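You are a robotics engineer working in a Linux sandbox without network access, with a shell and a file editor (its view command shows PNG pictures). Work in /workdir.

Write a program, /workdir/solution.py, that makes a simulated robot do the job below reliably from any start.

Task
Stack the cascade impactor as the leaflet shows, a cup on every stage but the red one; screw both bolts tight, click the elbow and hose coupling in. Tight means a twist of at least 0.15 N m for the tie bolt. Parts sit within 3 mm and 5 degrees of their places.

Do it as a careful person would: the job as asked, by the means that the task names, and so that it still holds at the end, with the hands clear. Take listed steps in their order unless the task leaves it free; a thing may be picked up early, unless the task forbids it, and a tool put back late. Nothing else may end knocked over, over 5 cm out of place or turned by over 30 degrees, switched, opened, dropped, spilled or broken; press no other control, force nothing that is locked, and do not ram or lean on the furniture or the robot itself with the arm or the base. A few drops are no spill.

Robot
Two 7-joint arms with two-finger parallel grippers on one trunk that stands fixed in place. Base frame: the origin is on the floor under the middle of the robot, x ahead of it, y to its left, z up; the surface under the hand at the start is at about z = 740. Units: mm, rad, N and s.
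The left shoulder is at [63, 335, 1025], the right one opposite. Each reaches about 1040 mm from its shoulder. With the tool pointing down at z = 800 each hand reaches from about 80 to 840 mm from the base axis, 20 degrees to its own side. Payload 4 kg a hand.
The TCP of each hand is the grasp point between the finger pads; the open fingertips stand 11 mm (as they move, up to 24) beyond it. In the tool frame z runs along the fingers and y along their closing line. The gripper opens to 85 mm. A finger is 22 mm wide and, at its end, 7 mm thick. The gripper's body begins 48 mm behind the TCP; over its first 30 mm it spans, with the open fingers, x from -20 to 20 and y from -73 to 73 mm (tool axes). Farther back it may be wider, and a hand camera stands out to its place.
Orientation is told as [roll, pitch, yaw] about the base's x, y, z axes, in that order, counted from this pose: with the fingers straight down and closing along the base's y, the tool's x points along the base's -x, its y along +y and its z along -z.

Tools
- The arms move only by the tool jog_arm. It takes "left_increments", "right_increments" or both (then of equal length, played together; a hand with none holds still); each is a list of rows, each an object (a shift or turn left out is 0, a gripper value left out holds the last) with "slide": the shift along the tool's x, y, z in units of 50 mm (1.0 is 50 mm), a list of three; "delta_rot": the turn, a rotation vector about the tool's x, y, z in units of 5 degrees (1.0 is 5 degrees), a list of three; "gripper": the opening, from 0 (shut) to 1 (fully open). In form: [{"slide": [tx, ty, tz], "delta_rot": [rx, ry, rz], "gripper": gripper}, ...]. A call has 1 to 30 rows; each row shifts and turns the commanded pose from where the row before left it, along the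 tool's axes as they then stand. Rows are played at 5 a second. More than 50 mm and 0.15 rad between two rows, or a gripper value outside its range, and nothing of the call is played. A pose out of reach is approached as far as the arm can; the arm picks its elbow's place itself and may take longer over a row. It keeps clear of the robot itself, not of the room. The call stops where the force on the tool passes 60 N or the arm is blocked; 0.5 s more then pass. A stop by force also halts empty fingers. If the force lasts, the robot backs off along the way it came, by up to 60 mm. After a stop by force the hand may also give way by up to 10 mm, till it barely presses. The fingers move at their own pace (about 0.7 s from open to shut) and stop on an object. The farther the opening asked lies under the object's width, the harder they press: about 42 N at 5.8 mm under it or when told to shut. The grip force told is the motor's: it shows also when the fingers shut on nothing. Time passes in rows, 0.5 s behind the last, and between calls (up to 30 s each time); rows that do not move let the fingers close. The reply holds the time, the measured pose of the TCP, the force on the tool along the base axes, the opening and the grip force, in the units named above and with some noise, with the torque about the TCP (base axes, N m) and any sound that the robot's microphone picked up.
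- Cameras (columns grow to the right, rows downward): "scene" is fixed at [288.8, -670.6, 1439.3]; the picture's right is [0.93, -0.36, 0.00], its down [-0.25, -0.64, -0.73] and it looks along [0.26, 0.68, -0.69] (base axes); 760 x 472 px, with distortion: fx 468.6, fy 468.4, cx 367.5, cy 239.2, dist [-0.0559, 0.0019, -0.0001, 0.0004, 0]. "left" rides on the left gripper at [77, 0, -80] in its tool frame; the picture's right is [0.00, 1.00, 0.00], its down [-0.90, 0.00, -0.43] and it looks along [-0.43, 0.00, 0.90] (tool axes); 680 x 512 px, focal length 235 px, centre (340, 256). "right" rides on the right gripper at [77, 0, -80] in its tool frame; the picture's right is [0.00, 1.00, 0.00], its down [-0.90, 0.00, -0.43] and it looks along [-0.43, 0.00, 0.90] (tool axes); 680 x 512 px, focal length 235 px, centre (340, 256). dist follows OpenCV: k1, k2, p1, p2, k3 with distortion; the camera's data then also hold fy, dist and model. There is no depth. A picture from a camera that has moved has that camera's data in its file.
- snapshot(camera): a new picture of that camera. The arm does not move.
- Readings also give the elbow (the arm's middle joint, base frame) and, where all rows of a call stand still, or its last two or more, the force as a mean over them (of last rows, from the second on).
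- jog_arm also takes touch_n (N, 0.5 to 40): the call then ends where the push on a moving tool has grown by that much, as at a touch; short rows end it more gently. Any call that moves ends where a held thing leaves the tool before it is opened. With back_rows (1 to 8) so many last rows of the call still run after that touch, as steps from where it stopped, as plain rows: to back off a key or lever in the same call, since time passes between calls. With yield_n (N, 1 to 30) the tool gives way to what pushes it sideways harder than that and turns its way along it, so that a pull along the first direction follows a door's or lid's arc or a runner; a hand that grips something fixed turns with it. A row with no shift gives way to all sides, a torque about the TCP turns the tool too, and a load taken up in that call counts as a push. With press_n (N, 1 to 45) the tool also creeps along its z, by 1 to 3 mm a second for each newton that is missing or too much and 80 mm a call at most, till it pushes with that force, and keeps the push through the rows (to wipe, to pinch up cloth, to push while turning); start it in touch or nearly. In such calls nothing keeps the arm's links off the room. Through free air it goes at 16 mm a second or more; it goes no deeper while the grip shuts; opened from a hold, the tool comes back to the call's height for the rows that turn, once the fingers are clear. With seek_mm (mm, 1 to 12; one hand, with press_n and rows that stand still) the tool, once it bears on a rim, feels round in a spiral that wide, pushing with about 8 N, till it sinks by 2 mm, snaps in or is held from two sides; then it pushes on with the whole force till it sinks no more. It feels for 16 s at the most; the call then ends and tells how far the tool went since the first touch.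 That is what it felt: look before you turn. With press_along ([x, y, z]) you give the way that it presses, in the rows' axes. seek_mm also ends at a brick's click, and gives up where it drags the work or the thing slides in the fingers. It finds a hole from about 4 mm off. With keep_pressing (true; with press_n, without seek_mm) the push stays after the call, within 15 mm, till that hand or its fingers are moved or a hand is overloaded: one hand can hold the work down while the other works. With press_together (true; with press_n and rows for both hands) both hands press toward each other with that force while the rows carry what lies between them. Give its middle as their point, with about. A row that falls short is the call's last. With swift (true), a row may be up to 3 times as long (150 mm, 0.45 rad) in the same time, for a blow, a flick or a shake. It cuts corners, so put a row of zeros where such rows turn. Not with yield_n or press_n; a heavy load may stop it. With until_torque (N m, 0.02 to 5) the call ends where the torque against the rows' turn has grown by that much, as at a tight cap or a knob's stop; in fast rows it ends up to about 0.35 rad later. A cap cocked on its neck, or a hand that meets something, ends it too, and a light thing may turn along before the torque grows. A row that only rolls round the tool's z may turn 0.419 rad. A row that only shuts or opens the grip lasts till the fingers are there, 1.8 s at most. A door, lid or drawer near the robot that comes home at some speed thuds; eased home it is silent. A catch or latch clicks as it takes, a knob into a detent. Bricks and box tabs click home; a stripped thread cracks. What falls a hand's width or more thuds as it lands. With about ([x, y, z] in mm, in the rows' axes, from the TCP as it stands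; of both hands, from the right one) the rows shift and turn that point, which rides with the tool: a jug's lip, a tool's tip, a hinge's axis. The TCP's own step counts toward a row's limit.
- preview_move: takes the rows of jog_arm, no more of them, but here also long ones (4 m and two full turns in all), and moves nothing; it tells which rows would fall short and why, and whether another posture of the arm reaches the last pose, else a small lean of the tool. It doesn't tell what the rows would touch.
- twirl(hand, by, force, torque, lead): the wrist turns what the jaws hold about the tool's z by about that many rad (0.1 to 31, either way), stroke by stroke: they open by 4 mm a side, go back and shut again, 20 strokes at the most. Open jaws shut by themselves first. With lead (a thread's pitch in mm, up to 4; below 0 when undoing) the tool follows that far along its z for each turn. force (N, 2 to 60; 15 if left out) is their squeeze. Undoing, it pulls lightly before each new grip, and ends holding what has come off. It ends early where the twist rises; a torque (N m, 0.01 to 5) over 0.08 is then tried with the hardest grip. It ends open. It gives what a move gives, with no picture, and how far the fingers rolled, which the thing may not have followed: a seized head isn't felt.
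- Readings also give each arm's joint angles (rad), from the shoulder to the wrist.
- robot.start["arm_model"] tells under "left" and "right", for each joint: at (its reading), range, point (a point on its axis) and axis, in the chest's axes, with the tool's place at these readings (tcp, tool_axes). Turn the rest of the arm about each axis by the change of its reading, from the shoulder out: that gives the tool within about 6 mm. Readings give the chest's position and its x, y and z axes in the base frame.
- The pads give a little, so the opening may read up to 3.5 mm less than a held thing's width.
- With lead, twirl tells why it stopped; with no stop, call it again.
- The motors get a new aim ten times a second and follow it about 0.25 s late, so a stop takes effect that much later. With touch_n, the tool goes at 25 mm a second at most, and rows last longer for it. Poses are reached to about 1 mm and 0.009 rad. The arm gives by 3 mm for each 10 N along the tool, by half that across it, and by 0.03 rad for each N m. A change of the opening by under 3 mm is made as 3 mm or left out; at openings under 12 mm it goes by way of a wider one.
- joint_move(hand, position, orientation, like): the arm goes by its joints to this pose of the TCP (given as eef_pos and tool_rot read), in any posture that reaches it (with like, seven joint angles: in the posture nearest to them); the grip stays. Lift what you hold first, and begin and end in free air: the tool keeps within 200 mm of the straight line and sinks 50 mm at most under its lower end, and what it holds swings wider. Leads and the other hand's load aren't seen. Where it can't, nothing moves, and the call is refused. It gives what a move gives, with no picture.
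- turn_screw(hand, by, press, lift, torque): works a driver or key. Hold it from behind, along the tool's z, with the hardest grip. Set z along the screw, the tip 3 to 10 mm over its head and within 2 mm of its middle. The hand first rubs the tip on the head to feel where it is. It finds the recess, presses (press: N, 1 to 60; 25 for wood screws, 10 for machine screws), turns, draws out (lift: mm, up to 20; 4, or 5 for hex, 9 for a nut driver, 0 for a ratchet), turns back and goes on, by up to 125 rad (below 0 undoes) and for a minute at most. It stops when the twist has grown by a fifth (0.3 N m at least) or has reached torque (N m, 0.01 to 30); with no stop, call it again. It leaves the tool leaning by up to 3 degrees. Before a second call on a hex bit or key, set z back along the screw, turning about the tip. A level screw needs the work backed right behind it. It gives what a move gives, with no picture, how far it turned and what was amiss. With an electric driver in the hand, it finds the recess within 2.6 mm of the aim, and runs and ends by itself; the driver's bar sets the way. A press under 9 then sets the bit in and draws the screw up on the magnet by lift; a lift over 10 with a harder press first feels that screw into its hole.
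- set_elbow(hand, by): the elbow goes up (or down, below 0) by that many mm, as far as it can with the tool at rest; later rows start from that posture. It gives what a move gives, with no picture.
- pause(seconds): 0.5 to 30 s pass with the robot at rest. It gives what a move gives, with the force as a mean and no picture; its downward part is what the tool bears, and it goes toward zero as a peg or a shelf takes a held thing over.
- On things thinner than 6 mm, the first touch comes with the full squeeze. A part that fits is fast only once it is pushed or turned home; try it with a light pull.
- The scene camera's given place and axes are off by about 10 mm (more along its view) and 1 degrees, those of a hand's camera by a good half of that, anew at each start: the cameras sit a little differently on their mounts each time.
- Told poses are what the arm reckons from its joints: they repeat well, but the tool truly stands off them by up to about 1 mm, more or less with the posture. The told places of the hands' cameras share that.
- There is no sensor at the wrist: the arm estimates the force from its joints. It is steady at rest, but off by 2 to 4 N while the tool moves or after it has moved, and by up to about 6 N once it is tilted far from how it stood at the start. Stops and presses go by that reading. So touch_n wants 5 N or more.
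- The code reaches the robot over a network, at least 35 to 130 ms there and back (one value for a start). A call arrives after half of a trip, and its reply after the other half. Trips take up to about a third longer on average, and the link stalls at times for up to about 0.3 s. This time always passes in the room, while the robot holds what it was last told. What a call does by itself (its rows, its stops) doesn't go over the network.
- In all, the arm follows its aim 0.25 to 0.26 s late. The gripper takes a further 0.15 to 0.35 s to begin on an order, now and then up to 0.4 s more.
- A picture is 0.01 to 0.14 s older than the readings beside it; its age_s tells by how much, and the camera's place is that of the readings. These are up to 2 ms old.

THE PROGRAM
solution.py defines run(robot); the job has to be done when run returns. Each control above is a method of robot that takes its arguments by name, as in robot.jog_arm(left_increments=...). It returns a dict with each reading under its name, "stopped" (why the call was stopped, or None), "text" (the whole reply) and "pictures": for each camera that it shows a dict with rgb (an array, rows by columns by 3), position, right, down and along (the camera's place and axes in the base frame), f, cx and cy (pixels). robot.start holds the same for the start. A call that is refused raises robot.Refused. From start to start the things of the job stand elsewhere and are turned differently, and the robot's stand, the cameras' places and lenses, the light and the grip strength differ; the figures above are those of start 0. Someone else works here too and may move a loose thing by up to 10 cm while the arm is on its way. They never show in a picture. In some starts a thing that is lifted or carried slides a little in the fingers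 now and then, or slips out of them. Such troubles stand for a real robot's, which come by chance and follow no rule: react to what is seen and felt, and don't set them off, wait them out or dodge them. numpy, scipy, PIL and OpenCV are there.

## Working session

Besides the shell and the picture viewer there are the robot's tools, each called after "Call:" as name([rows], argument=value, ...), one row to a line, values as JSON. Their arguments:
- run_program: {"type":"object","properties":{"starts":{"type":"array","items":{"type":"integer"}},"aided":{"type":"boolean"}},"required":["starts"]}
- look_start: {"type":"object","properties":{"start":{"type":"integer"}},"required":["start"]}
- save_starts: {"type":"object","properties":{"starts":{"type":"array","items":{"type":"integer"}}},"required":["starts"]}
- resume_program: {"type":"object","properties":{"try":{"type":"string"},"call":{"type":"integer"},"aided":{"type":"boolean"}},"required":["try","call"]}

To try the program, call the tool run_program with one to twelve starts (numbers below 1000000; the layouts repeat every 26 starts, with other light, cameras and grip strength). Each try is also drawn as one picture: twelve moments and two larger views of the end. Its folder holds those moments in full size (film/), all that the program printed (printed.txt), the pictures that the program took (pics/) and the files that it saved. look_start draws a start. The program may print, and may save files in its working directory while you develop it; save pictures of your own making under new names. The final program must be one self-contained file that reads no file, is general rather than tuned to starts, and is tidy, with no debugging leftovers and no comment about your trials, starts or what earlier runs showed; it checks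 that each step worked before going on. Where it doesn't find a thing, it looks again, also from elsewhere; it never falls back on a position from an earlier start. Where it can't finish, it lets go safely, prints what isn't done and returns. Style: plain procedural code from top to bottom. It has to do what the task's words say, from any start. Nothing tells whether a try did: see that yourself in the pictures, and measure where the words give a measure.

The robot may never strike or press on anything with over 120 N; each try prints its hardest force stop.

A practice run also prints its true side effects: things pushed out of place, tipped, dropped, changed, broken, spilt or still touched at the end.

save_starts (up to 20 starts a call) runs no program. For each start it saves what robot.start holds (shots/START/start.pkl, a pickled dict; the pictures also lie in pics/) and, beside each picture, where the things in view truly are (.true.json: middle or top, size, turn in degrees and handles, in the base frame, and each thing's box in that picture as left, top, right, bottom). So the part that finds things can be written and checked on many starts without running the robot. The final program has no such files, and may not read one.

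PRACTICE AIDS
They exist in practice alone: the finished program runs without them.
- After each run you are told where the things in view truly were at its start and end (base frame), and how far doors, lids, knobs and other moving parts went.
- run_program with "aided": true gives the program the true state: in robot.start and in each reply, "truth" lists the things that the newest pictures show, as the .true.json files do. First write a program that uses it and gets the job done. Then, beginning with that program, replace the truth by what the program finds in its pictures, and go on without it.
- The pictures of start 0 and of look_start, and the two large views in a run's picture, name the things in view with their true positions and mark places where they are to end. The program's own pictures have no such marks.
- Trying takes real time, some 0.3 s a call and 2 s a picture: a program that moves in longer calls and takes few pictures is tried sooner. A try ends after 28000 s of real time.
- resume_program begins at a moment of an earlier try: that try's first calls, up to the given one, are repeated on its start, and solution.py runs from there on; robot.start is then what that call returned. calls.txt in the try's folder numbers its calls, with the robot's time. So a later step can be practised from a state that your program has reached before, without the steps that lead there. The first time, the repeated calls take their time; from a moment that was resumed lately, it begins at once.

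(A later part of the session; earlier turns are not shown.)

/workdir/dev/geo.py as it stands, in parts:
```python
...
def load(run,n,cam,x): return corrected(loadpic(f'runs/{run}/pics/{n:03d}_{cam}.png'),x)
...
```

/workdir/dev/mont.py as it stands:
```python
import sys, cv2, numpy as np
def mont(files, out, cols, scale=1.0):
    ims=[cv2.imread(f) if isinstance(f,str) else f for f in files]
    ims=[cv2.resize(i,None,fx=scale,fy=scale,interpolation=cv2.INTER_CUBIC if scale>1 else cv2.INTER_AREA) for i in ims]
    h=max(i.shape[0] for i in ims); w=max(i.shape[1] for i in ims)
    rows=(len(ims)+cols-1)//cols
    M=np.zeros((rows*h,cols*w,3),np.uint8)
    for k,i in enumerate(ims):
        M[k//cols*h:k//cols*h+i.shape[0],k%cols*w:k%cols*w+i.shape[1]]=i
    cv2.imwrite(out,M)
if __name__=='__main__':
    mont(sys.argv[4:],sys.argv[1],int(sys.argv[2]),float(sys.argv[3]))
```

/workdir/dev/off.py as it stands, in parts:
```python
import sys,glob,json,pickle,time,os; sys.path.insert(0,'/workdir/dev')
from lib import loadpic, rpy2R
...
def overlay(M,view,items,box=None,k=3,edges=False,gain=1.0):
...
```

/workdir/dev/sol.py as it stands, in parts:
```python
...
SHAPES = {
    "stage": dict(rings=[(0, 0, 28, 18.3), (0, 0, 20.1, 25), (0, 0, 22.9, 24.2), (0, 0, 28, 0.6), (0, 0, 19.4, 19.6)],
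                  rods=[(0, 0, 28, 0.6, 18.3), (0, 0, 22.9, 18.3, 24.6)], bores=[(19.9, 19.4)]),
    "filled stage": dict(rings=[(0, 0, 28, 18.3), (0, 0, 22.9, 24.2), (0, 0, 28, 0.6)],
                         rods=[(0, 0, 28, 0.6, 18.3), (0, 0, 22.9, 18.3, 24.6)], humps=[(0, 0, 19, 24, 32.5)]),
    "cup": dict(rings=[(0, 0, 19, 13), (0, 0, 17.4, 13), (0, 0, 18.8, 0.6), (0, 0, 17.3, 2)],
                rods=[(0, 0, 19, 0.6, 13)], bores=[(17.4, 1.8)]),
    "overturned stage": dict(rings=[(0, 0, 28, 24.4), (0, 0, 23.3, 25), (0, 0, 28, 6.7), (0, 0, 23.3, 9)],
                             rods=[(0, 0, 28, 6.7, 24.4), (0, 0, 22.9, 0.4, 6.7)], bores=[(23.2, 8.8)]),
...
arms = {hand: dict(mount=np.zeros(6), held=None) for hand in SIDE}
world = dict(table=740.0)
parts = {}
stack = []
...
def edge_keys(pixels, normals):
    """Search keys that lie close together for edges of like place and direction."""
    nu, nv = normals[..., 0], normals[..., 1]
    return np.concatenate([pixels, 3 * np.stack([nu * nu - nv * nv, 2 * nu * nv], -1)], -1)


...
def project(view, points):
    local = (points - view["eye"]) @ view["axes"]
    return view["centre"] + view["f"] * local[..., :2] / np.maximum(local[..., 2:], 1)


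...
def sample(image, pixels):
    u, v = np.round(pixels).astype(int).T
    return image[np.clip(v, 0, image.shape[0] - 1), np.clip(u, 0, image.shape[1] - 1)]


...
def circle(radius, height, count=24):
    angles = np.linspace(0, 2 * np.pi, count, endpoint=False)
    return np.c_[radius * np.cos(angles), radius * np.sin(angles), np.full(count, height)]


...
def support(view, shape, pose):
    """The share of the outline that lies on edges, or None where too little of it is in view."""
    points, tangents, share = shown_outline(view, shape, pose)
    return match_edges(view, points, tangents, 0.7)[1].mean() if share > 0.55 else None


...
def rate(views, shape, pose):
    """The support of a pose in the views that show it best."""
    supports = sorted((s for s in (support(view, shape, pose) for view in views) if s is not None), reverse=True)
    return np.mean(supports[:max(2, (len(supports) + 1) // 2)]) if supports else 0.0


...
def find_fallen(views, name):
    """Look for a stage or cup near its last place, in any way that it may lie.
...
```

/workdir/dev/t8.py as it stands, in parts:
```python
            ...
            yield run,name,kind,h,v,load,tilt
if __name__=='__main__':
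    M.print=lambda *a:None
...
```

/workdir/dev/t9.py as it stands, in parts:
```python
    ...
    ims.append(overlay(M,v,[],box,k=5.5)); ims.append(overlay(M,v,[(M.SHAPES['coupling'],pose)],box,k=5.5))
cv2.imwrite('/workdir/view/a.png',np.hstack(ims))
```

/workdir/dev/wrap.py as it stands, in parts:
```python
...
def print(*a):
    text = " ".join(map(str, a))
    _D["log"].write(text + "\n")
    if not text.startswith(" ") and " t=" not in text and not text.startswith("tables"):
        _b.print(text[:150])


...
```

Call:
run_program(starts=[17,18,20,21,24,3], aided=true)

```text
start 17: the program ran to its end; ended at 984 s after 386 calls; force stops 0; side effects: none; picture: runs/031_start17/film.png
truly, at the start (base frame, mm): black filter stage middle [539.0, 232.0, 753.0], turned -20.0 degrees; collection cup middle [604.0, -270.0, 746.0], turned -70.0 degrees; purple jet stage middle [505.0, -133.0, 753.0], turned -67.0 degrees; collection cup middle [590.0, -133.0, 746.0], turned -163.0 degrees; blue jet stage middle [789.0, 291.0, 753.0], turned 97.0 degrees; collection cup middle [613.0, -369.0, 746.0], turned 19.0 degrees; green jet stage middle [665.0, 252.0, 753.0], turned 39.0 degrees; collection cup middle [642.0, -496.0, 746.0], turned 32.0 degrees; yellow jet stage middle [558.0, -16.0, 753.0], turned -25.0 degrees; collection cup middle [776.0, -477.0, 746.0], turned -61.0 degrees; orange jet stage middle [560.0, 341.0, 753.0], turned -123.0 degrees; collection cup middle [538.0, -367.0, 746.0], turned -33.0 degrees; red jet stage middle [606.0, 117.0, 753.0], turned 168.0 degrees; inlet cone middle [708.0, 112.0, 769.0], turned 92.0 degrees; tie bolt middle [746.0, -209.0, 838.0], turned -105.0 degrees; tie bolt middle [730.0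, -267.0, 838.0], turned -105.0 degrees
truly, at the end (base frame, mm): black filter stage middle [608.0, -198.0, 753.0], turned 136.0 degrees; collection cup middle [547.0, -298.0, 746.0], turned -54.0 degrees; purple jet stage middle [505.0, -133.0, 753.0], turned -67.0 degrees; collection cup middle [590.0, -133.0, 746.0], turned -163.0 degrees; blue jet stage middle [507.0, -237.0, 753.0], turned -139.0 degrees; collection cup middle [613.0, -369.0, 746.0], turned 19.0 degrees; green jet stage middle [665.0, 252.0, 753.0], turned 39.0 degrees; collection cup middle [642.0, -496.0, 746.0], turned 32.0 degrees; yellow jet stage middle [558.0, -17.0, 753.0], turned -25.0 degrees; collection cup middle [639.0, -384.0, 754.0], turned -27.0 degrees; orange jet stage middle [560.0, 341.0, 753.0], turned -123.0 degrees; collection cup middle [507.0, -358.0, 746.0], turned -48.0 degrees; red jet stage middle [547.0, 102.0, 753.0], turned 169.0 degrees; inlet cone middle [708.0, 112.0, 769.0], turned 92.0 degrees; tie bolt middle [746.0, -209.0, 838.0], turned -105.0 degrees; tie bolt middle [730.0, -267.0, 838.0], turned -105.0 degrees
== cup 3 flipped (array([ 0., -1.,  6.]), 180)
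fallen cup 3 r=0.71 over True ('lean 4 at [ 507. -357.  739.]', '| true err [-0.1  0.7 -1. ] at [507.0, -358.0, 746.0] tilt 180 yaw 155.0')
== cup 3 mode 0 found True (array([ 0., -1.,  6.]), 0)
== red flipped (array([ 0., -0., 12.]), 180)
fallen red r=0.61 over True ('lean 2 at [548. 103. 739.]', '| true err [ 0.4 -0.5 -0.1] at [547.0, 103.0, 752.0] tilt 180 yaw 11.0')
== red mode 0 found True (array([ 0., -1., 13.]), 0)
== cup 2 flipped (array([ 0., -0.,  6.]), 180)
fallen cup 2 r=0.68 over True ('lean 2 at [ 548. -297.  738.]', '| true err [ 0.3 -0.1 -1.4] at [547.0, -297.0, 746.0] tilt 180 yaw -31.0')
== cup 2 mode 0 found True (array([ 0., -1.,  6.]), 0)
== black flipped (array([ 1.,  1., 12.]), 180)
fallen black r=0.47 over True ('lean 34 at [757. -68. 751.]', '| true err [-0.2  0.3 -1.6] at [764.0, -68.0, 763.0] tilt 146 yaw 134.0')
== black mode 1 found True (array([ 1., -1., 13.]), 0)
fallen cup 6 r=0.49 over False ('lean 28 at [ 637. -383.  748.]', '| true err [ 0.7  0.2 -0.2] at [639.0, -384.0, 754.0] tilt 28 yaw -27.0')
== TROUBLE cup 6 there is no room to stand cup 6 up 309
== blue flipped (array([ 0., -1., 12.]), 180)
fallen blue r=0.50 over True ('lean 43 at [568.   7. 755.]', '| true err [ 0.4 -0.4 -0.2] at [571.0, 15.0, 764.0] tilt 135 yaw -45.0')
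== blue mode 1 found True (array([ 0., -0., 13.]), 0)

start 18: the program ran to its end; ended at 853 s after 311 calls; force stops 0; side effects: none; picture: runs/031_start18/film.png
truly, at the start (base frame, mm): black filter stage middle [542.0, 166.0, 753.0], turned 66.0 degrees; collection cup middle [595.0, -37.0, 746.0], turned -127.0 degrees; purple jet stage middle [575.0, -125.0, 753.0], turned -171.0 degrees; collection cup middle [572.0, 53.0, 746.0], turned 78.0 degrees; blue jet stage middle [543.0, 317.0, 753.0], turned 144.0 degrees; collection cup middle [843.0, -250.0, 746.0], turned -134.0 degrees; green jet stage middle [558.0, -253.0, 753.0], turned 85.0 degrees; collection cup middle [551.0, -321.0, 746.0], turned 168.0 degrees; yellow jet stage middle [830.0, -141.0, 753.0], turned -18.0 degrees; collection cup middle [663.0, -227.0, 746.0], turned 76.0 degrees; orange jet stage middle [656.0, 221.0, 753.0], turned 13.0 degrees; collection cup middle [519.0, -462.0, 746.0], turned 154.0 degrees; red jet stage middle [734.0, 104.0, 753.0], turned 9.0 degrees; inlet cone middle [769.0, 235.0, 769.0], turned -115.0 degrees; tie bolt middle [740.0, -230.0, 838.0], turned -85.0 degrees; tie bolt middle [745.0, -290.0, 838.0], turned -85.0 degrees
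truly, at the end (base frame, mm): 
== cup 1 flipped (array([1., 1., 6.]), 180)
fallen cup 1 r=0.72 over True ('lean 3 at [ 562. -333.  738.]', '| true err [ 0.2 -0.9 -1.3] at [562.0, -332.0, 746.0] tilt 180 yaw 3.0')
== cup 1 mode 0 found True (array([1., 1., 6.]), 0)
== purple flipped (array([-0.,  1., 12.]), 180)
fallen purple r=0.71 over True ('lean 2 at [ 522. -113.  740.]', '| true err [ 0.6 -0.7  1. ] at [521.0, -112.0, 752.0] tilt 180 yaw -33.0')
== purple mode 0 found True (array([-0.,  2., 13.]), 0)
== cup 3 flipped []
fallen cup 3 r=0.46 over False ('lean 2 at [ 541. -173.  738.]', '')
== cup 3 mode 0 found True []
fallen blue r=0.59 over False ('lean 22 at [ 748. -143.  751.]', '| true err [ 0.2 -1.2  0.8] at [751.0, -145.0, 762.0] tilt 24 yaw 46.0')
== blue mode 2 found True (array([ 1.,  2., 13.]), 0)
fallen cup 2 r=0.47 over False ('lean 1 at [555. 119. 740.]', '| true err [0.4 0.8 0.6] at [555.0, 118.0, 746.0] tilt 0 yaw 67.0')
== cup 2 mode 2 found True (array([-0., -1.,  6.]), 0)
fallen orange r=0.37 over False ('lean 35 at [717. 100. 759.]', '')
== orange mode 2 found True []
== cup 6 flipped []
fallen cup 6 r=0.48 over False ('lean 7 at [ 559. -255.  762.]', '')
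== TROUBLE cup 6 the fingers did not close on cup 6 309

start 20: the program ran to its end; ended at 840 s after 323 calls; force stops 0; side effects: none; picture: runs/031_start20/film.png
truly, at the start (base frame, mm): black filter stage middle [496.0, 64.0, 753.0], turned -144.0 degrees; collection cup middle [444.0, -62.0, 746.0], turned -36.0 degrees; purple jet stage middle [531.0, -44.0, 753.0], turned -161.0 degrees; collection cup middle [538.0, -401.0, 746.0], turned 145.0 degrees; blue jet stage middle [769.0, 276.0, 753.0], turned 147.0 degrees; collection cup middle [574.0, -265.0, 746.0], turned -9.0 degrees; green jet stage middle [782.0, 123.0, 753.0], turned -74.0 degrees; collection cup middle [494.0, -223.0, 746.0], turned -15.0 degrees; yellow jet stage middle [621.0, 328.0, 753.0], turned -52.0 degrees; collection cup middle [460.0, -340.0, 746.0], turned -36.0 degrees; orange jet stage middle [593.0, 102.0, 753.0], turned 121.0 degrees; collection cup middle [719.0, -469.0, 746.0], turned 107.0 degrees; red jet stage middle [651.0, 195.0, 753.0], turned 73.0 degrees; inlet cone middle [752.0, 4.0, 769.0], turned -93.0 degrees; tie bolt middle [712.0, -198.0, 838.0], turned -91.0 degrees; tie bolt middle [711.0, -258.0, 838.0], turned -91.0 degrees
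truly, at the end (base frame, mm): black filter stage middle [496.0, 64.0, 753.0], turned -144.0 degrees; collection cup middle [444.0, -62.0, 746.0], turned -36.0 degrees; purple jet stage middle [529.0, -43.0, 753.0], turned -161.0 degrees; collection cup middle [559.0, -457.0, 746.0], turned 138.0 degrees; blue jet stage middle [574.0, 228.0, 753.0], turned 141.0 degrees; collection cup middle [574.0, -265.0, 746.0], turned -9.0 degrees; green jet stage middle [782.0, 123.0, 753.0], turned -74.0 degrees; collection cup middle [494.0, -231.0, 746.0], turned -3.0 degrees; yellow jet stage middle [493.0, 188.0, 753.0], turned -41.0 degrees; collection cup middle [454.0, -270.0, 746.0], turned -94.0 degrees; orange jet stage middle [593.0, 102.0, 753.0], turned 121.0 degrees; collection cup middle [719.0, -469.0, 746.0], turned 107.0 degrees; red jet stage middle [675.0, 188.0, 753.0], turned 42.0 degrees; inlet cone middle [752.0, 4.0, 769.0], turned -93.0 degrees; tie bolt middle [712.0, -198.0, 838.0], turned -91.0 degrees; tie bolt middle [711.0, -258.0, 838.0], turned -91.0 degrees
== cup 4 flipped []
fallen cup 4 r=0.72 over True ('lean 4 at [ 495. -231.  738.]', '')
== cup 4 mode 0 found True (array([ 0., -0.,  6.]), 0)
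== red flipped []
fallen red r=0.58 over True ('lean 1 at [675. 188. 740.]', '')
== red mode 0 found True (array([ 1., -1., 13.]), 0)
== TROUBLE cup 3 the fingers did not close on cup 3 154
fallen yellow r=0.65 over True ('lean 44 at [550. -57. 755.]', '| true err [ 0.4 -0.   0.4] at [557.0, -62.0, 764.0] tilt 135 yaw -102.0')
== yellow mode 2 found True (array([-1., -1., 13.]), 0)
== cup 1 flipped (array([ 0., -0.,  6.]), 180)
fallen cup 1 r=0.56 over False ('lean 26 at [ 685. -150.  757.]', '| true err [-0.1 -0.2  0.6] at [685.0, -153.0, 762.0] tilt 26 yaw -50.0')
== cup 1 mode 1 found True (array([0., 1., 6.]), 0)
== blue flipped []
fallen blue r=0.62 over True ('lean 1 at [575. 229. 740.]', '')
== blue mode 0 found True (array([ 0., -1., 13.]), 0)

start 21: the program ran to its end; ended at 784 s after 289 calls; force stops 0; side effects: none; picture: runs/031_start21/film.png
truly, at the start (base frame, mm): black filter stage middle [608.0, 313.0, 753.0], turned -177.0 degrees; collection cup middle [823.0, -211.0, 746.0], turned -1.0 degrees; purple jet stage middle [515.0, 200.0, 753.0], turned 146.0 degrees; collection cup middle [773.0, -459.0, 746.0], turned 37.0 degrees; blue jet stage middle [768.0, 339.0, 753.0], turned 47.0 degrees; collection cup middle [476.0, -264.0, 746.0], turned 19.0 degrees; green jet stage middle [552.0, -141.0, 753.0], turned 21.0 degrees; collection cup middle [585.0, -407.0, 746.0], turned 96.0 degrees; yellow jet stage middle [505.0, 306.0, 753.0], turned -91.0 degrees; collection cup middle [594.0, -316.0, 746.0], turned -125.0 degrees; orange jet stage middle [538.0, 66.0, 753.0], turned -120.0 degrees; collection cup middle [833.0, -2.0, 746.0], turned 30.0 degrees; red jet stage middle [589.0, 439.0, 753.0], turned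 127.0 degrees; inlet cone middle [740.0, 173.0, 769.0], turned 93.0 degrees; tie bolt middle [687.0, -197.0, 838.0], turned -90.0 degrees; tie bolt middle [686.0, -257.0, 838.0], turned -90.0 degrees
truly, at the end (base frame, mm): collection cup middle [823.0, -211.0, 746.0], turned -1.0 degrees; purple jet stage middle [515.0, 200.0, 753.0], turned 146.0 degrees; collection cup middle [773.0, -459.0, 746.0], turned 37.0 degrees; collection cup middle [536.0, -70.0, 746.0], turned -15.0 degrees; green jet stage middle [552.0, -141.0, 753.0], turned 21.0 degrees; collection cup middle [816.0, -150.0, 746.0], turned 10.0 degrees; yellow jet stage middle [505.0, 306.0, 753.0], turned -91.0 degrees; collection cup middle [594.0, -316.0, 746.0], turned -125.0 degrees; orange jet stage middle [538.0, 66.0, 753.0], turned -120.0 degrees; collection cup middle [496.0, -29.0, 746.0], turned 23.0 degrees; red jet stage middle [637.0, 230.0, 753.0], turned 56.0 degrees; inlet cone middle [740.0, 173.0, 769.0], turned 93.0 degrees; tie bolt middle [687.0, -197.0, 838.0], turned -90.0 degrees; tie bolt middle [686.0, -257.0, 838.0], turned -90.0 degrees; throat elbow middle [674.0, -367.0, 808.0], turned -90.0 degrees; hose coupling middle [686.0, -312.0, 795.0], turned -90.0 degrees
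== cup 6 flipped []
fallen cup 6 r=0.65 over True ('lean 1 at [496. -29. 739.]', '')
== cup 6 mode 0 found True (array([0., 1., 6.]), 0)
== red flipped (array([ 0., -0., 12.]), 180)
fallen red r=0.61 over True ('lean 1 at [636. 231. 740.]', '| true err [-0.2  0.7  0.3] at [636.0, 230.0, 752.0] tilt 180 yaw -13.0')
== red mode 0 found True (array([ 1., -0., 13.]), 0)
== cup 2 flipped (array([ 0., -0.,  6.]), 180)
fallen cup 2 r=0.43 over False ('lean 25 at [512. -48. 748.]', '| true err [ 0.   0.2 -0.3] at [514.0, -50.0, 754.0] tilt 155 yaw 1.0')
== cup 2 mode 1 found True (array([ 0., -0.,  6.]), 180)
fallen black r=0.49 over False ('lean 28 at [758. -57. 752.]', '| true err [ 0.9 -0.2 -0.7] at [763.0, -57.0, 764.0] tilt 29 yaw -128.0')
== black mode 2 found True (array([-1.,  2., 13.]), 0)
== cup 1 flipped (array([ 0., -0.,  6.]), 180)
fallen cup 1 r=0.43 over False ('lean 37 at [758. -78. 751.]', '| true err [-0.2 -0.4 -0.7] at [762.0, -78.0, 757.0] tilt 143 yaw 62.0')
== cup 1 mode 1 found True (array([ 0., -0.,  6.]), 180)

start 24: the program ran to its end; ended at 802 s after 292 calls; force stops 0; side effects: none; picture: runs/031_start24/film.png
truly, at the start (base frame, mm): black filter stage middle [554.0, 341.0, 753.0], turned -103.0 degrees; collection cup middle [555.0, -120.0, 746.0], turned 0.0 degrees; purple jet stage middle [849.0, 269.0, 753.0], turned 131.0 degrees; collection cup middle [478.0, 10.0, 746.0], turned 27.0 degrees; blue jet stage middle [585.0, 455.0, 753.0], turned -75.0 degrees; collection cup middle [807.0, -248.0, 746.0], turned -91.0 degrees; green jet stage middle [542.0, 84.0, 753.0], turned -173.0 degrees; collection cup middle [450.0, 86.0, 746.0], turned -58.0 degrees; yellow jet stage middle [697.0, 444.0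, 753.0], turned 42.0 degrees; collection cup middle [769.0, 61.0, 746.0], turned -168.0 degrees; orange jet stage middle [459.0, 359.0, 753.0], turned 85.0 degrees; collection cup middle [557.0, -213.0, 746.0], turned 152.0 degrees; red jet stage middle [773.0, 175.0, 753.0], turned 26.0 degrees; inlet cone middle [619.0, 210.0, 769.0], turned -155.0 degrees; tie bolt middle [702.0, -134.0, 838.0], turned -98.0 degrees; tie bolt middle [694.0, -193.0, 838.0], turned -98.0 degrees
truly, at the end (base frame, mm): 
== cup 3 flipped []
fallen cup 3 r=0.39 over False ('lean 2 at [492. -24. 738.]', '')
== cup 3 mode 0 found True []
== yellow flipped []
fallen yellow r=0.61 over True ('lean 1 at [692. 316. 740.]', '')
== yellow mode 0 found True []
== cup 6 flipped []
fallen cup 6 r=0.56 over False ('lean 1 at [535. 261. 740.]', '')
== cup 6 mode 1 found True []
== TROUBLE purple purple slipped out of the fingers 190
== TROUBLE cup 1 cup 1 slipped out of the fingers 200
== TROUBLE black there is something under black 221
== TROUBLE cup 5 there is something under cup 5 233
== TROUBLE orange orange slipped out of the fingers 242
fallen cup 4 r=0.52 over False ('lean 32 at [665. -60. 749.]', '')
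== cup 4 mode 2 found True []
fallen red r=0.34 over False ('lean 28 at [453. 101. 745.]', '')
== red mode 2 found False []

start 3: the program ran to its end; ended at 847 s after 320 calls; force stops 0; side effects: none; picture: runs/031_start3/film.png
truly, at the start (base frame, mm): black filter stage middle [559.0, 135.0, 753.0], turned 60.0 degrees; collection cup middle [548.0, -171.0, 746.0], turned 38.0 degrees; purple jet stage middle [464.0, 69.0, 753.0], turned -116.0 degrees; collection cup middle [479.0, -335.0, 746.0], turned -164.0 degrees; blue jet stage middle [429.0, 232.0, 753.0], turned -29.0 degrees; collection cup middle [460.0, -236.0, 746.0], turned 87.0 degrees; green jet stage middle [790.0, -8.0, 753.0], turned 36.0 degrees; collection cup middle [621.0, -142.0, 746.0], turned 165.0 degrees; yellow jet stage middle [508.0, -42.0, 753.0], turned -142.0 degrees; collection cup middle [771.0, -85.0, 746.0], turned 2.0 degrees; orange jet stage middle [805.0, 263.0, 753.0], turned 99.0 degrees; collection cup middle [552.0, -325.0, 746.0], turned -17.0 degrees; red jet stage middle [657.0, 215.0, 753.0], turned -156.0 degrees; inlet cone middle [794.0, 122.0, 769.0], turned -64.0 degrees; tie bolt middle [713.0, -199.0, 838.0], turned -87.0 degrees; tie bolt middle [716.0, -258.0, 838.0], turned -87.0 degrees
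truly, at the end (base frame, mm): black filter stage middle [559.0, 135.0, 753.0], turned 60.0 degrees; collection cup middle [537.0, -173.0, 746.0], turned 69.0 degrees; purple jet stage middle [551.0, 42.0, 753.0], turned -118.0 degrees; collection cup middle [537.0, -112.0, 746.0], turned 73.0 degrees; blue jet stage middle [429.0, 232.0, 753.0], turned -29.0 degrees; collection cup middle [460.0, -236.0, 746.0], turned 87.0 degrees; green jet stage middle [437.0, -32.0, 753.0], turned 5.0 degrees; collection cup middle [621.0, -142.0, 746.0], turned 165.0 degrees; yellow jet stage middle [508.0, -42.0, 753.0], turned -142.0 degrees; collection cup middle [577.0, -232.0, 746.0], turned -70.0 degrees; orange jet stage middle [437.0, -152.0, 753.0], turned 57.0 degrees; collection cup middle [552.0, -325.0, 746.0], turned -17.0 degrees; tie bolt middle [713.0, -199.0, 838.0], turned -87.0 degrees; tie bolt middle [716.0, -258.0, 838.0], turned -87.0 degrees; throat elbow middle [709.0, -369.0, 808.0], turned -87.0 degrees; hose coupling middle [718.0, -313.0, 795.0], turned -87.0 degrees
== cup 6 flipped (array([ 1., -1.,  6.]), 180)
fallen cup 6 r=0.74 over True ('lean 1 at [ 538. -173.  738.]', '| true err [ 0.2  0.1 -1.6] at [538.0, -173.0, 746.0] tilt 180 yaw 88.0')
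== cup 6 mode 0 found True (array([-0., -1.,  6.]), 0)
== orange flipped []
fallen orange r=0.70 over True ('lean 1 at [438. -54. 740.]', '')
== orange mode 0 found True (array([-0.,  0., 13.]), 0)
== cup 3 flipped (array([ 1., -1.,  6.]), 180)
fallen cup 3 r=0.69 over True ('lean 1 at [ 578. -233.  739.]', '| true err [ 0.   0.1 -0.9] at [578.0, -233.0, 746.0] tilt 180 yaw 157.0')
== cup 3 mode 0 found True (array([-0.,  0.,  6.]), 0)
== TROUBLE purple the fingers did not close on purple 219
== cup 1 flipped (array([-0.,  0.,  6.]), 180)
fallen cup 1 r=0.43 over False ('lean 3 at [ 536. -112.  740.]', '| true err [-0.5  0.2  0.6] at [537.0, -112.0, 746.0] tilt 180 yaw 73.0')
== cup 1 mode 0 found True (array([ 1., -0.,  6.]), 180)
== green flipped []
fallen green r=0.68 over True ('lean 1 at [437. -32. 740.]', '')
== green mode 0 found True (array([-0.,  0., 13.]), 0)
```

```bash
cd /workdir
grep -v "err \[\|pic \|stock" runs/031_start24/log.txt | sed -n '/cup 6 mode 1/,/TROUBLE black/p' | cut -c1-210; echo; grep -v "err \[\|pic \|stock" runs/031_start20/log.txt | grep -B9 "TROUBLE" | cut -c1-200;  grep -v "err \[\|pic \|stock" runs/031_start3/log.txt | grep -B5 "TROUBLE" | cut -c1-200; grep -B1 TROUBLE runs/031_start17/log.txt; grep -h "^stand up" runs/031_*/log.txt | awk '{for(i=1;i<=NF;i++){if($i=="cost")c=$(i+1); if($i=="room")r=$(i+1)}; printf "%s/%s ",c,r}'
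```

```text
== cup 6 mode 1 found True []
stand up purple True t=424.5 left cost 0.7 at [847. 269. 765.] [ 0. 20.] tilt 20 room 10.2 [490. 156. 739.] -90
    end [0.7 0.5 0.6] [-0.6  0.2  0.1]
    gap 55.5 q [ 0.14  1.2   0.16  0.76 -0.15  0.84 -0.03]
    [176] jog_arm stopped in row 8 (left hand): the force on the tool changed by as much as was asked; the commanded pose now lies on the row's line, as far along as the tool got 
    end [1. 0. 0.] [0.4 1.6 1.1]
    end [ 0.2  0.4 -0.3] [1.  0.9 1.6]
    gap 55.5 q [-0.76  1.29 -0.96  1.86  0.14  0.47  1.67]
    [184] jog_arm stopped in row 8 (left hand): the force on the tool changed by as much as was asked; the commanded pose now lies on the row's line, as far along as the tool got 
    end [ 0.8 -0.1 -0.2] [-1.   0.2  1.2]
    end [ 0.3 -0.3 -0.1] [ 1.6  2.2 -0.5]
    gap 55.2 q [-0.77  1.27 -0.98  1.86  0.15  0.49  1.66]
    [190] jog_arm stopped in row 4 (left hand): the held thing left the tool; the commanded pose is now the measured one 
    lost at [ 0.  0. 30.] 49.2
== TROUBLE purple purple slipped out of the fingers 190
stand up cup 1 True t=505.1 right cost 0.3 at [ 804. -249.  769.] [15. 15.] tilt 15 room 8.1 [ 470. -164.  739.] -60
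    parked left [-0.04  0.06 -0.17  1.82  0.01  1.26 -0.13] [ 0.1  0.  -0.2]
    end [ 1.  -0.1  0.7] [ 0.8 -0.7  2.3]
    gap 36.8 q [ 0.1   1.14  0.03  0.85 -0.1   0.89  0.23]
    [200] jog_arm stopped in row 20 (right hand): the held thing left the tool; the commanded pose is now the measured one ['heard: thud']
    lost at [-336.   84.   99.] 30.5
== TROUBLE cup 1 cup 1 slipped out of the fingers 200
stand up black True t=536.8 left cost 0.3 at [554. 341. 763.] [30.  0.] tilt 0 room 9.5 [470. -84. 739.] -120
    parked right [ 0.17  0.06  0.05  1.82  0.    1.26 -0.12] [ 0.  -0.1  0.1]
    end [-0.2  0.5  0.2] [0.7 0.1 1.1]
    gap 56.0 q [-0.02  0.79  0.    1.68  0.01  0.67 -0.5 ]
    [213] jog_arm stopped in row 8 (left hand): the force on the tool changed by as much as was asked; the commanded pose now lies on the row's line, as far along as the tool got 
    end [-0.3 -0.2  0.1] [-0.5  1.   0.6]
    end [ 0.2  0.4 -0.3] [-0.5  1.5  0.6]
    gap 56.0 q [-0.12  1.43 -1.09  1.34  0.31  0.85  1.55]
    resync left [2.  3.4 1. ] [-0.28   0.157  0.002]
    resync left [ 2.3  3.7 17.9] [-0.281  0.159  0.003]
    end [ 2.3  3.7 12.9] [-0.3  0.1 -0.5]
== TROUBLE black there is something under black 221

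    end [ 0.8 -0.2 -1.1] [-2.6  1.5  4.7]
    end [0.9 0.3 0.4] [2.1 1.2 1.9]
    gap 55.3 q [ 0.87  1.37  0.8   0.88  0.05  1.28 -1.87]
    [145] jog_arm stopped in row 8 (left hand): the force on the tool changed by as much as was asked; the commanded pose now lies on the row's line, as far along as the tool got 
    end [ 1.4 -0.2 -0.4] [-1.1  0.9  1.8]
== red mode 0 found True (array([ 1., -1., 13.]), 0)
    parked left [ 0.05  0.06 -0.08  1.82  0.    1.27 -0.12] [-0.1  0.1  0.3]
    end [ 0.4 -0.  -0.4] [-0.6 -1.1 -1.4]
    gap 30.8 q [-0.52  0.78 -0.27  1.81 -0.22  0.52  1.57]
== TROUBLE cup 3 the fingers did not close on cup 3 154
== cup 3 mode 0 found True (array([-0.,  0.,  6.]), 0)
stand up purple True t=559.7 left cost 0.0 at [464.  70. 764.] [-30.   0.] tilt 0 room 4.4 [437.  68. 740.] -105
    parked right [ 0.08  0.06 -0.04  1.82  0.    1.26 -0.12] [ 0.3 -0.1  0.1]
    end [0.9 0.4 0.1] [ 0.6 -0.5  1. ]
    gap 49.6 q [ 0.42  0.79 -0.23  1.73  0.27  0.65 -0.28]
== TROUBLE purple the fingers did not close on purple 219
stand up cup 6 False t=761.1 right cost 388.2 at [ 641. -385.  779.] [-26.  17.] tilt 45 room 4.9 [ 547. -457.  740.] -90
== TROUBLE cup 6 there is no room to stand cup 6 up 309
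0.1/4.7 0.0/4.4 0.0/5.2 0.0/4.6 0.2/5.2 0.2/4.6 0.2/5.5 2.3/7.2 388.2/4.9 0.5/7.5 0.9/8.2 1.0/5.3 0.7/5.2 0.0/4.9 0.0/4.3 0.2/8.6 2.8/3.8 1.6/2.1 0.1/5.3 3.4/1.2 0.0/4.5 0.0/4.4 0.1/5.3 0.0/5.1 1.6/7.1 0.0/4.6 10.2/4.9 0.2/11.5 0.1/9.5 1.1/8.0 0.0/4.7 0.3/7.8 0.3/5.7 0.0/4.7 0.7/0.9 2.3/4.6 0.3/5.8 2.7/5.9 0.2/5.1 0.1/7.9 0.1/6.7 0.3/8.0 0.7/10.2 0.3/8.1 0.3/9.5 0.1/6.0 3.0/4.0 0.0/5.0 0.0/4.9 0.7/10.5 0.1/5.3 0.6/8.1 0.4/5.6 0.0/4.4 0.0/9.0 0.8/15.2 0.4/11.7 
```

```bash
cd /workdir; cat > dev/t11.py <<'EOF'
import sys; sys.path.insert(0,'/workdir/dev')
from off import *
import sol as M
def loadf(f):
    st=pickle.load(open(f,'rb'))
    M.parts.clear(); M.parts.update(st['parts']); M.stack[:]=st['stack']; M.world.update(st['world'])
    for h in M.SIDE: M.arms[h].update(st['arms'][h])
    for v in st['views']: v['tree']=M.cKDTree(M.edge_keys(v['pixels'],v['normals']))
    return st['views'],st['name']
FILES=sorted(glob.glob('/workdir/runs/03*/fallen_*.pkl'))
if __name__=='__main__':
    out={}
    for f in FILES:
        V,name=loadf(f)
        M.find_fallen(V,name); out[f]=[(e,[k for k in M.SHAPES if M.SHAPES[k] is s][0],p) for e,s,p in M.world['found']]
    pickle.dump(out,open('/tmp/found.pkl','wb'))
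EOF
time python dev/t11.py; cat > /tmp/v.py <<'EOF'
import sys; sys.path.insert(0,'/workdir/dev')
from t11 import *
F=pickle.load(open('/tmp/found.pkl','rb')); ims=[]
for f in FILES:
    V,name=loadf(f)
    if 'cup' not in name: continue
    e,k,p=F[f][0]; row=[]
    for v in V[::2]:
        cx,cy=M.project(v,p[0]+6*p[1][:,2]); row.append(cv2.warpAffine(v['rgb'][:,:,::-1],np.array([[2.2,0,64-2.2*cx],[0,2.2,70-2.2*cy]]),(128,140),flags=cv2.INTER_CUBIC))
    im=np.hstack(row); cv2.putText(im,f.split('start')[1].replace('/fallen','')[:-4]+' '+k[:4],(2,12),0,0.45,(0,255,255)); ims.append(im)
while len(ims)%5: ims.append(ims[0]*0)
cv2.imwrite('/workdir/view/a.png',np.vstack([np.hstack(ims[i:i+5]) for i in range(0,len(ims),5)]))
EOF
python /tmp/v.py
```

```text
Still running in the background as job /tmp/bash_jobs.1000/dbced73437c1 (pid 8620).
```

View /workdir/view/a.png

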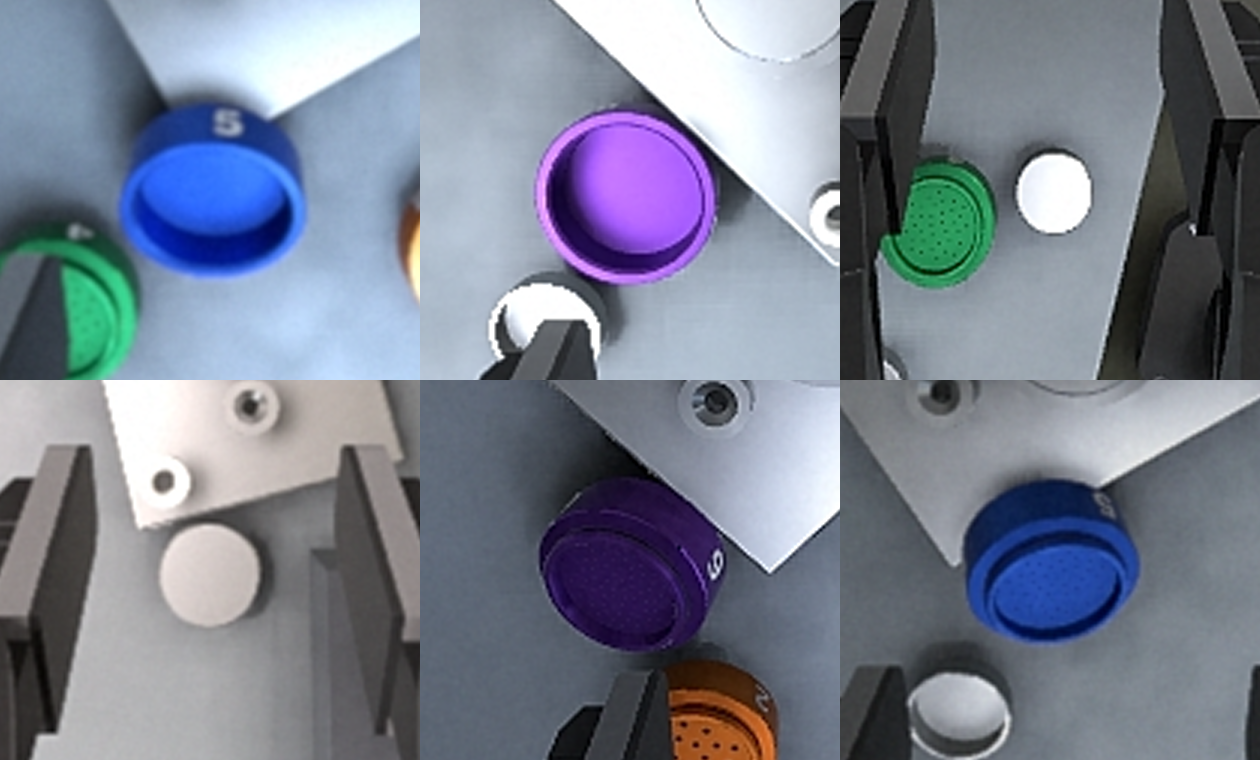

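```bash
cd /workdir; ls runs/03*/fallen_*.pkl | wc -l; top -bn1 | head -12; cat /tmp/bash_jobs.1000/dbced73437c1/stderr | tail -5
```

```text
33
top - 01:55:32 up 11:59,  0 users,  load average: 1.00, 1.00, 1.00
Tasks: 83 total, 2 running, 81 sleep, 0 d-sleep, 0 stopped, 0 zombie
%Cpu(s): 51.2 us,  2.4 sy,  0.0 ni, 46.3 id,  0.0 wa,  0.0 hi,  0.0 si,  0.0 st 
MiB Mem :   3984.7 total,   3223.1 free,    457.5 used,    543.2 buff/cache     
MiB Swap:      0.0 total,      0.0 free,      0.0 used.   3527.2 avail Mem 

  PID USER      PR  NI    VIRT    RES    SHR S  %CPU  %MEM     TIME+ COMMAND
 8623 agent     20   0  547004 149712  53156 R  99.0   3.7  16:30.80 python3.13
  440 root      20   0   21088  15396   5548 S   4.9   0.4   6:01.46 python3.13
    1 root      10 -10   66296  14068   9916 S   0.0   0.3   3:29.66 process_a+
    2 root      20   0       0      0      0 S   0.0   0.0   0:00.01 kthreadd
    3 root      20   0       0      0      0 S   0.0   0.0   0:00.00 pool_work+
```

View /workdir/view/a.png

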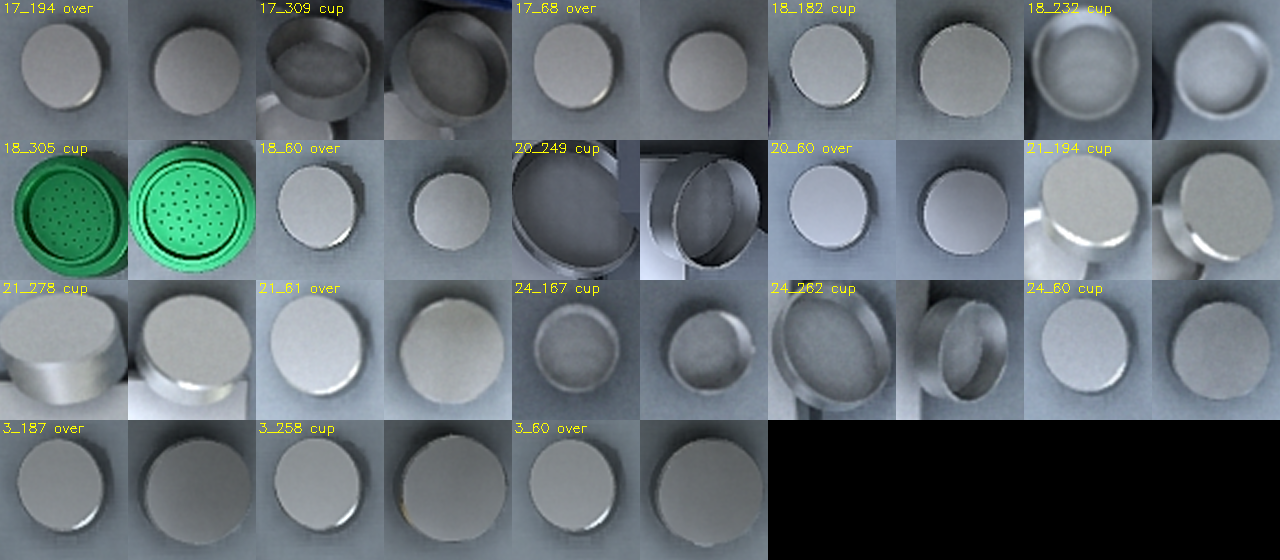

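```bash
cd /workdir; cat > /tmp/v.py <<'EOF'
import sys; sys.path.insert(0,'/workdir/dev')
from t11 import *
F=pickle.load(open('/tmp/found.pkl','rb'))
floor=dict(rings=[(0,0,17.3,2)],humps=[(0,0,19,0.6,13),],bores=[(17.4,1.8)])
floor2=dict(rings=[(0,0,17.3,2)],humps=[(0,0,19,0.6,13),],bores=[(17.4,1.8)])
UPS={'17_309','18_232','20_249','24_167','24_262'}
for f in FILES:
    V,name=loadf(f); tag=f.split('start')[1].replace('/fallen','')[:-4]
    if 'cup' not in name:
        b={k:max([e for e,kk,p in F[f] if kk==k],default=-99) for k in ('stage','overturned stage')}; print(tag,name,{k:round(v) for k,v in b.items()}); continue
    e,k,p=F[f][0]; res=[]; den=[]
    for v in V:
        P=np.concatenate([M.circle(r,12.6,int(4*r)+1) for r in np.arange(0,16.1,1)]); px=M.project(v,p[0]+P@p[1].T); ok=M.sample(v['open'],px)>0
        if ok.mean()<0.8: continue
        g=M.sample(cv2.GaussianBlur(v['rgb'].astype(np.float32).mean(2),(0,0),1),px)[ok]; A=np.c_[P[ok,:2],np.ones(ok.sum())]
        res.append(np.std(g-A@np.linalg.lstsq(A,g,rcond=None)[0])/g.mean()*100)
    print(tag,'UP ' if tag in UPS else 'over',k[:4],'floor',round(M.rate(V,floor,p),2),[round(M.support(v,floor,p) or 0,2) for v in V],'res',np.round(res,1))
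EOF
python /tmp/v.py
```

```text
17_131 red {'stage': 228, 'overturned stage': 344}
17_194 over over floor 0.09 [0.08, 0.03, 0.04, 0.09] res [1.1 1.2 1.3 1.2]
17_266 black {'stage': -27, 'overturned stage': 175}
17_309 UP  cup floor 0.56 [0.53, 0.43, 0.59, 0.43] res [19.  14.6 18.9 25.2]
17_357 blue {'stage': -2, 'overturned stage': 242}
17_68 over over floor 0.08 [0.08, 0.07, 0.03, 0.07] res [1.3 1.9 1.2 1.5]
18_121 purple {'stage': 255, 'overturned stage': 431}
18_182 over cup floor 0.09 [0.11, 0.06, 0.06, 0.05] res [1.  0.6 1.3 0.9]
18_203 blue {'stage': 421, 'overturned stage': 248}
18_232 UP  cup floor 0.52 [0.5, 0.26, 0.55, 0.48] res [13.6 17.  11.5 13.3]
18_249 orange {'stage': 58, 'overturned stage': -14}
18_305 over cup floor 0.66 [0.64, 0.68, 0.23, 0.58] res [13.1 18.7  4.6  5.6]
18_60 over over floor 0.12 [0.11, 0.03, 0.08, 0.13] res [1.1 0.6 1.1 1.4]
20_122 red {'stage': 176, 'overturned stage': 323}
20_176 yellow {'stage': 229, 'overturned stage': 326}
20_249 UP  cup floor 0.62 [0.51, 0, 0.68, 0.56] res [17.6  0.8 18.4 24.2]
20_297 blue {'stage': 243, 'overturned stage': 358}
20_60 over over floor 0.11 [0.08, 0.13, 0.04, 0.02] res [0.9 1.8 1.9 0.5]
21_124 red {'stage': 233, 'overturned stage': 348}
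21_194 over cup floor 0.05 [0.04, 0.06, 0, 0] res [1.9 0.8 2.  2. ]
21_224 black {'stage': 291, 'overturned stage': 190}
21_278 over cup floor 0.01 [0.01, 0.01, 0.01, 0] res [1.9 1.4 0.8 0.9]
21_61 over over floor 0.04 [0.02, 0.02, 0.04, 0.04] res [0.6 0.2 2.9 1.4]
24_167 UP  cup floor 0.62 [0.64, 0.6, 0.38, 0.47] res [ 7.8  9.3 12.  12.4]
24_262 UP  cup floor 0.49 [0.4, 0.48, 0.5, 0.37] res [12.2 10.5 14.9 12.6]
24_291 red {'stage': 57, 'overturned stage': -99}
24_60 over cup floor 0.04 [0.05, 0.03, 0.02, 0.03] res [0.8 0.6 2.2 1.3]
24_98 yellow {'stage': 234, 'overturned stage': 345}
3_125 orange {'stage': 265, 'overturned stage': 445}
3_187 over over floor 0.04 [0.04, 0.03, 0.04, 0.03] res [1.1 1.6 2.6 0.6]
3_258 over cup floor 0.08 [0.07, 0.08, 0.05, 0.0] res [0.7 1.7 1.7 1.2]
3_294 green {'stage': 221, 'overturned stage': 410}
3_60 over over floor 0.05 [0.06, 0.03, 0.01, 0.04] res [0.9 1.3 1.4 1.1]
```

```bash
cd /workdir; cat > /tmp/v.py <<'EOF'
import sys; sys.path.insert(0,'/workdir/dev')
from t11 import *
F=pickle.load(open('/tmp/found.pkl','rb')); rows=[]
for tag in ('18/fallen_249','24/fallen_291','18/fallen_305'):
    f=[x for x in FILES if tag in x][0]; V,name=loadf(f); e,k,p=F[f][0]
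    c0=M.parts[name][0]+15*M.UP; row=[]
    for v in V:
        cx,cy=M.project(v,c0); row.append(overlay(M,v,[(M.SHAPES[k],p)],box=(cx-100,cy-90,cx+100,cy+90),k=1.6))
    rows.append(np.hstack([r[:287,:319] for r in row]))
cv2.imwrite('/workdir/view/a.png',np.vstack(rows))
EOF
python /tmp/v.py
```

```text
(no output)
```

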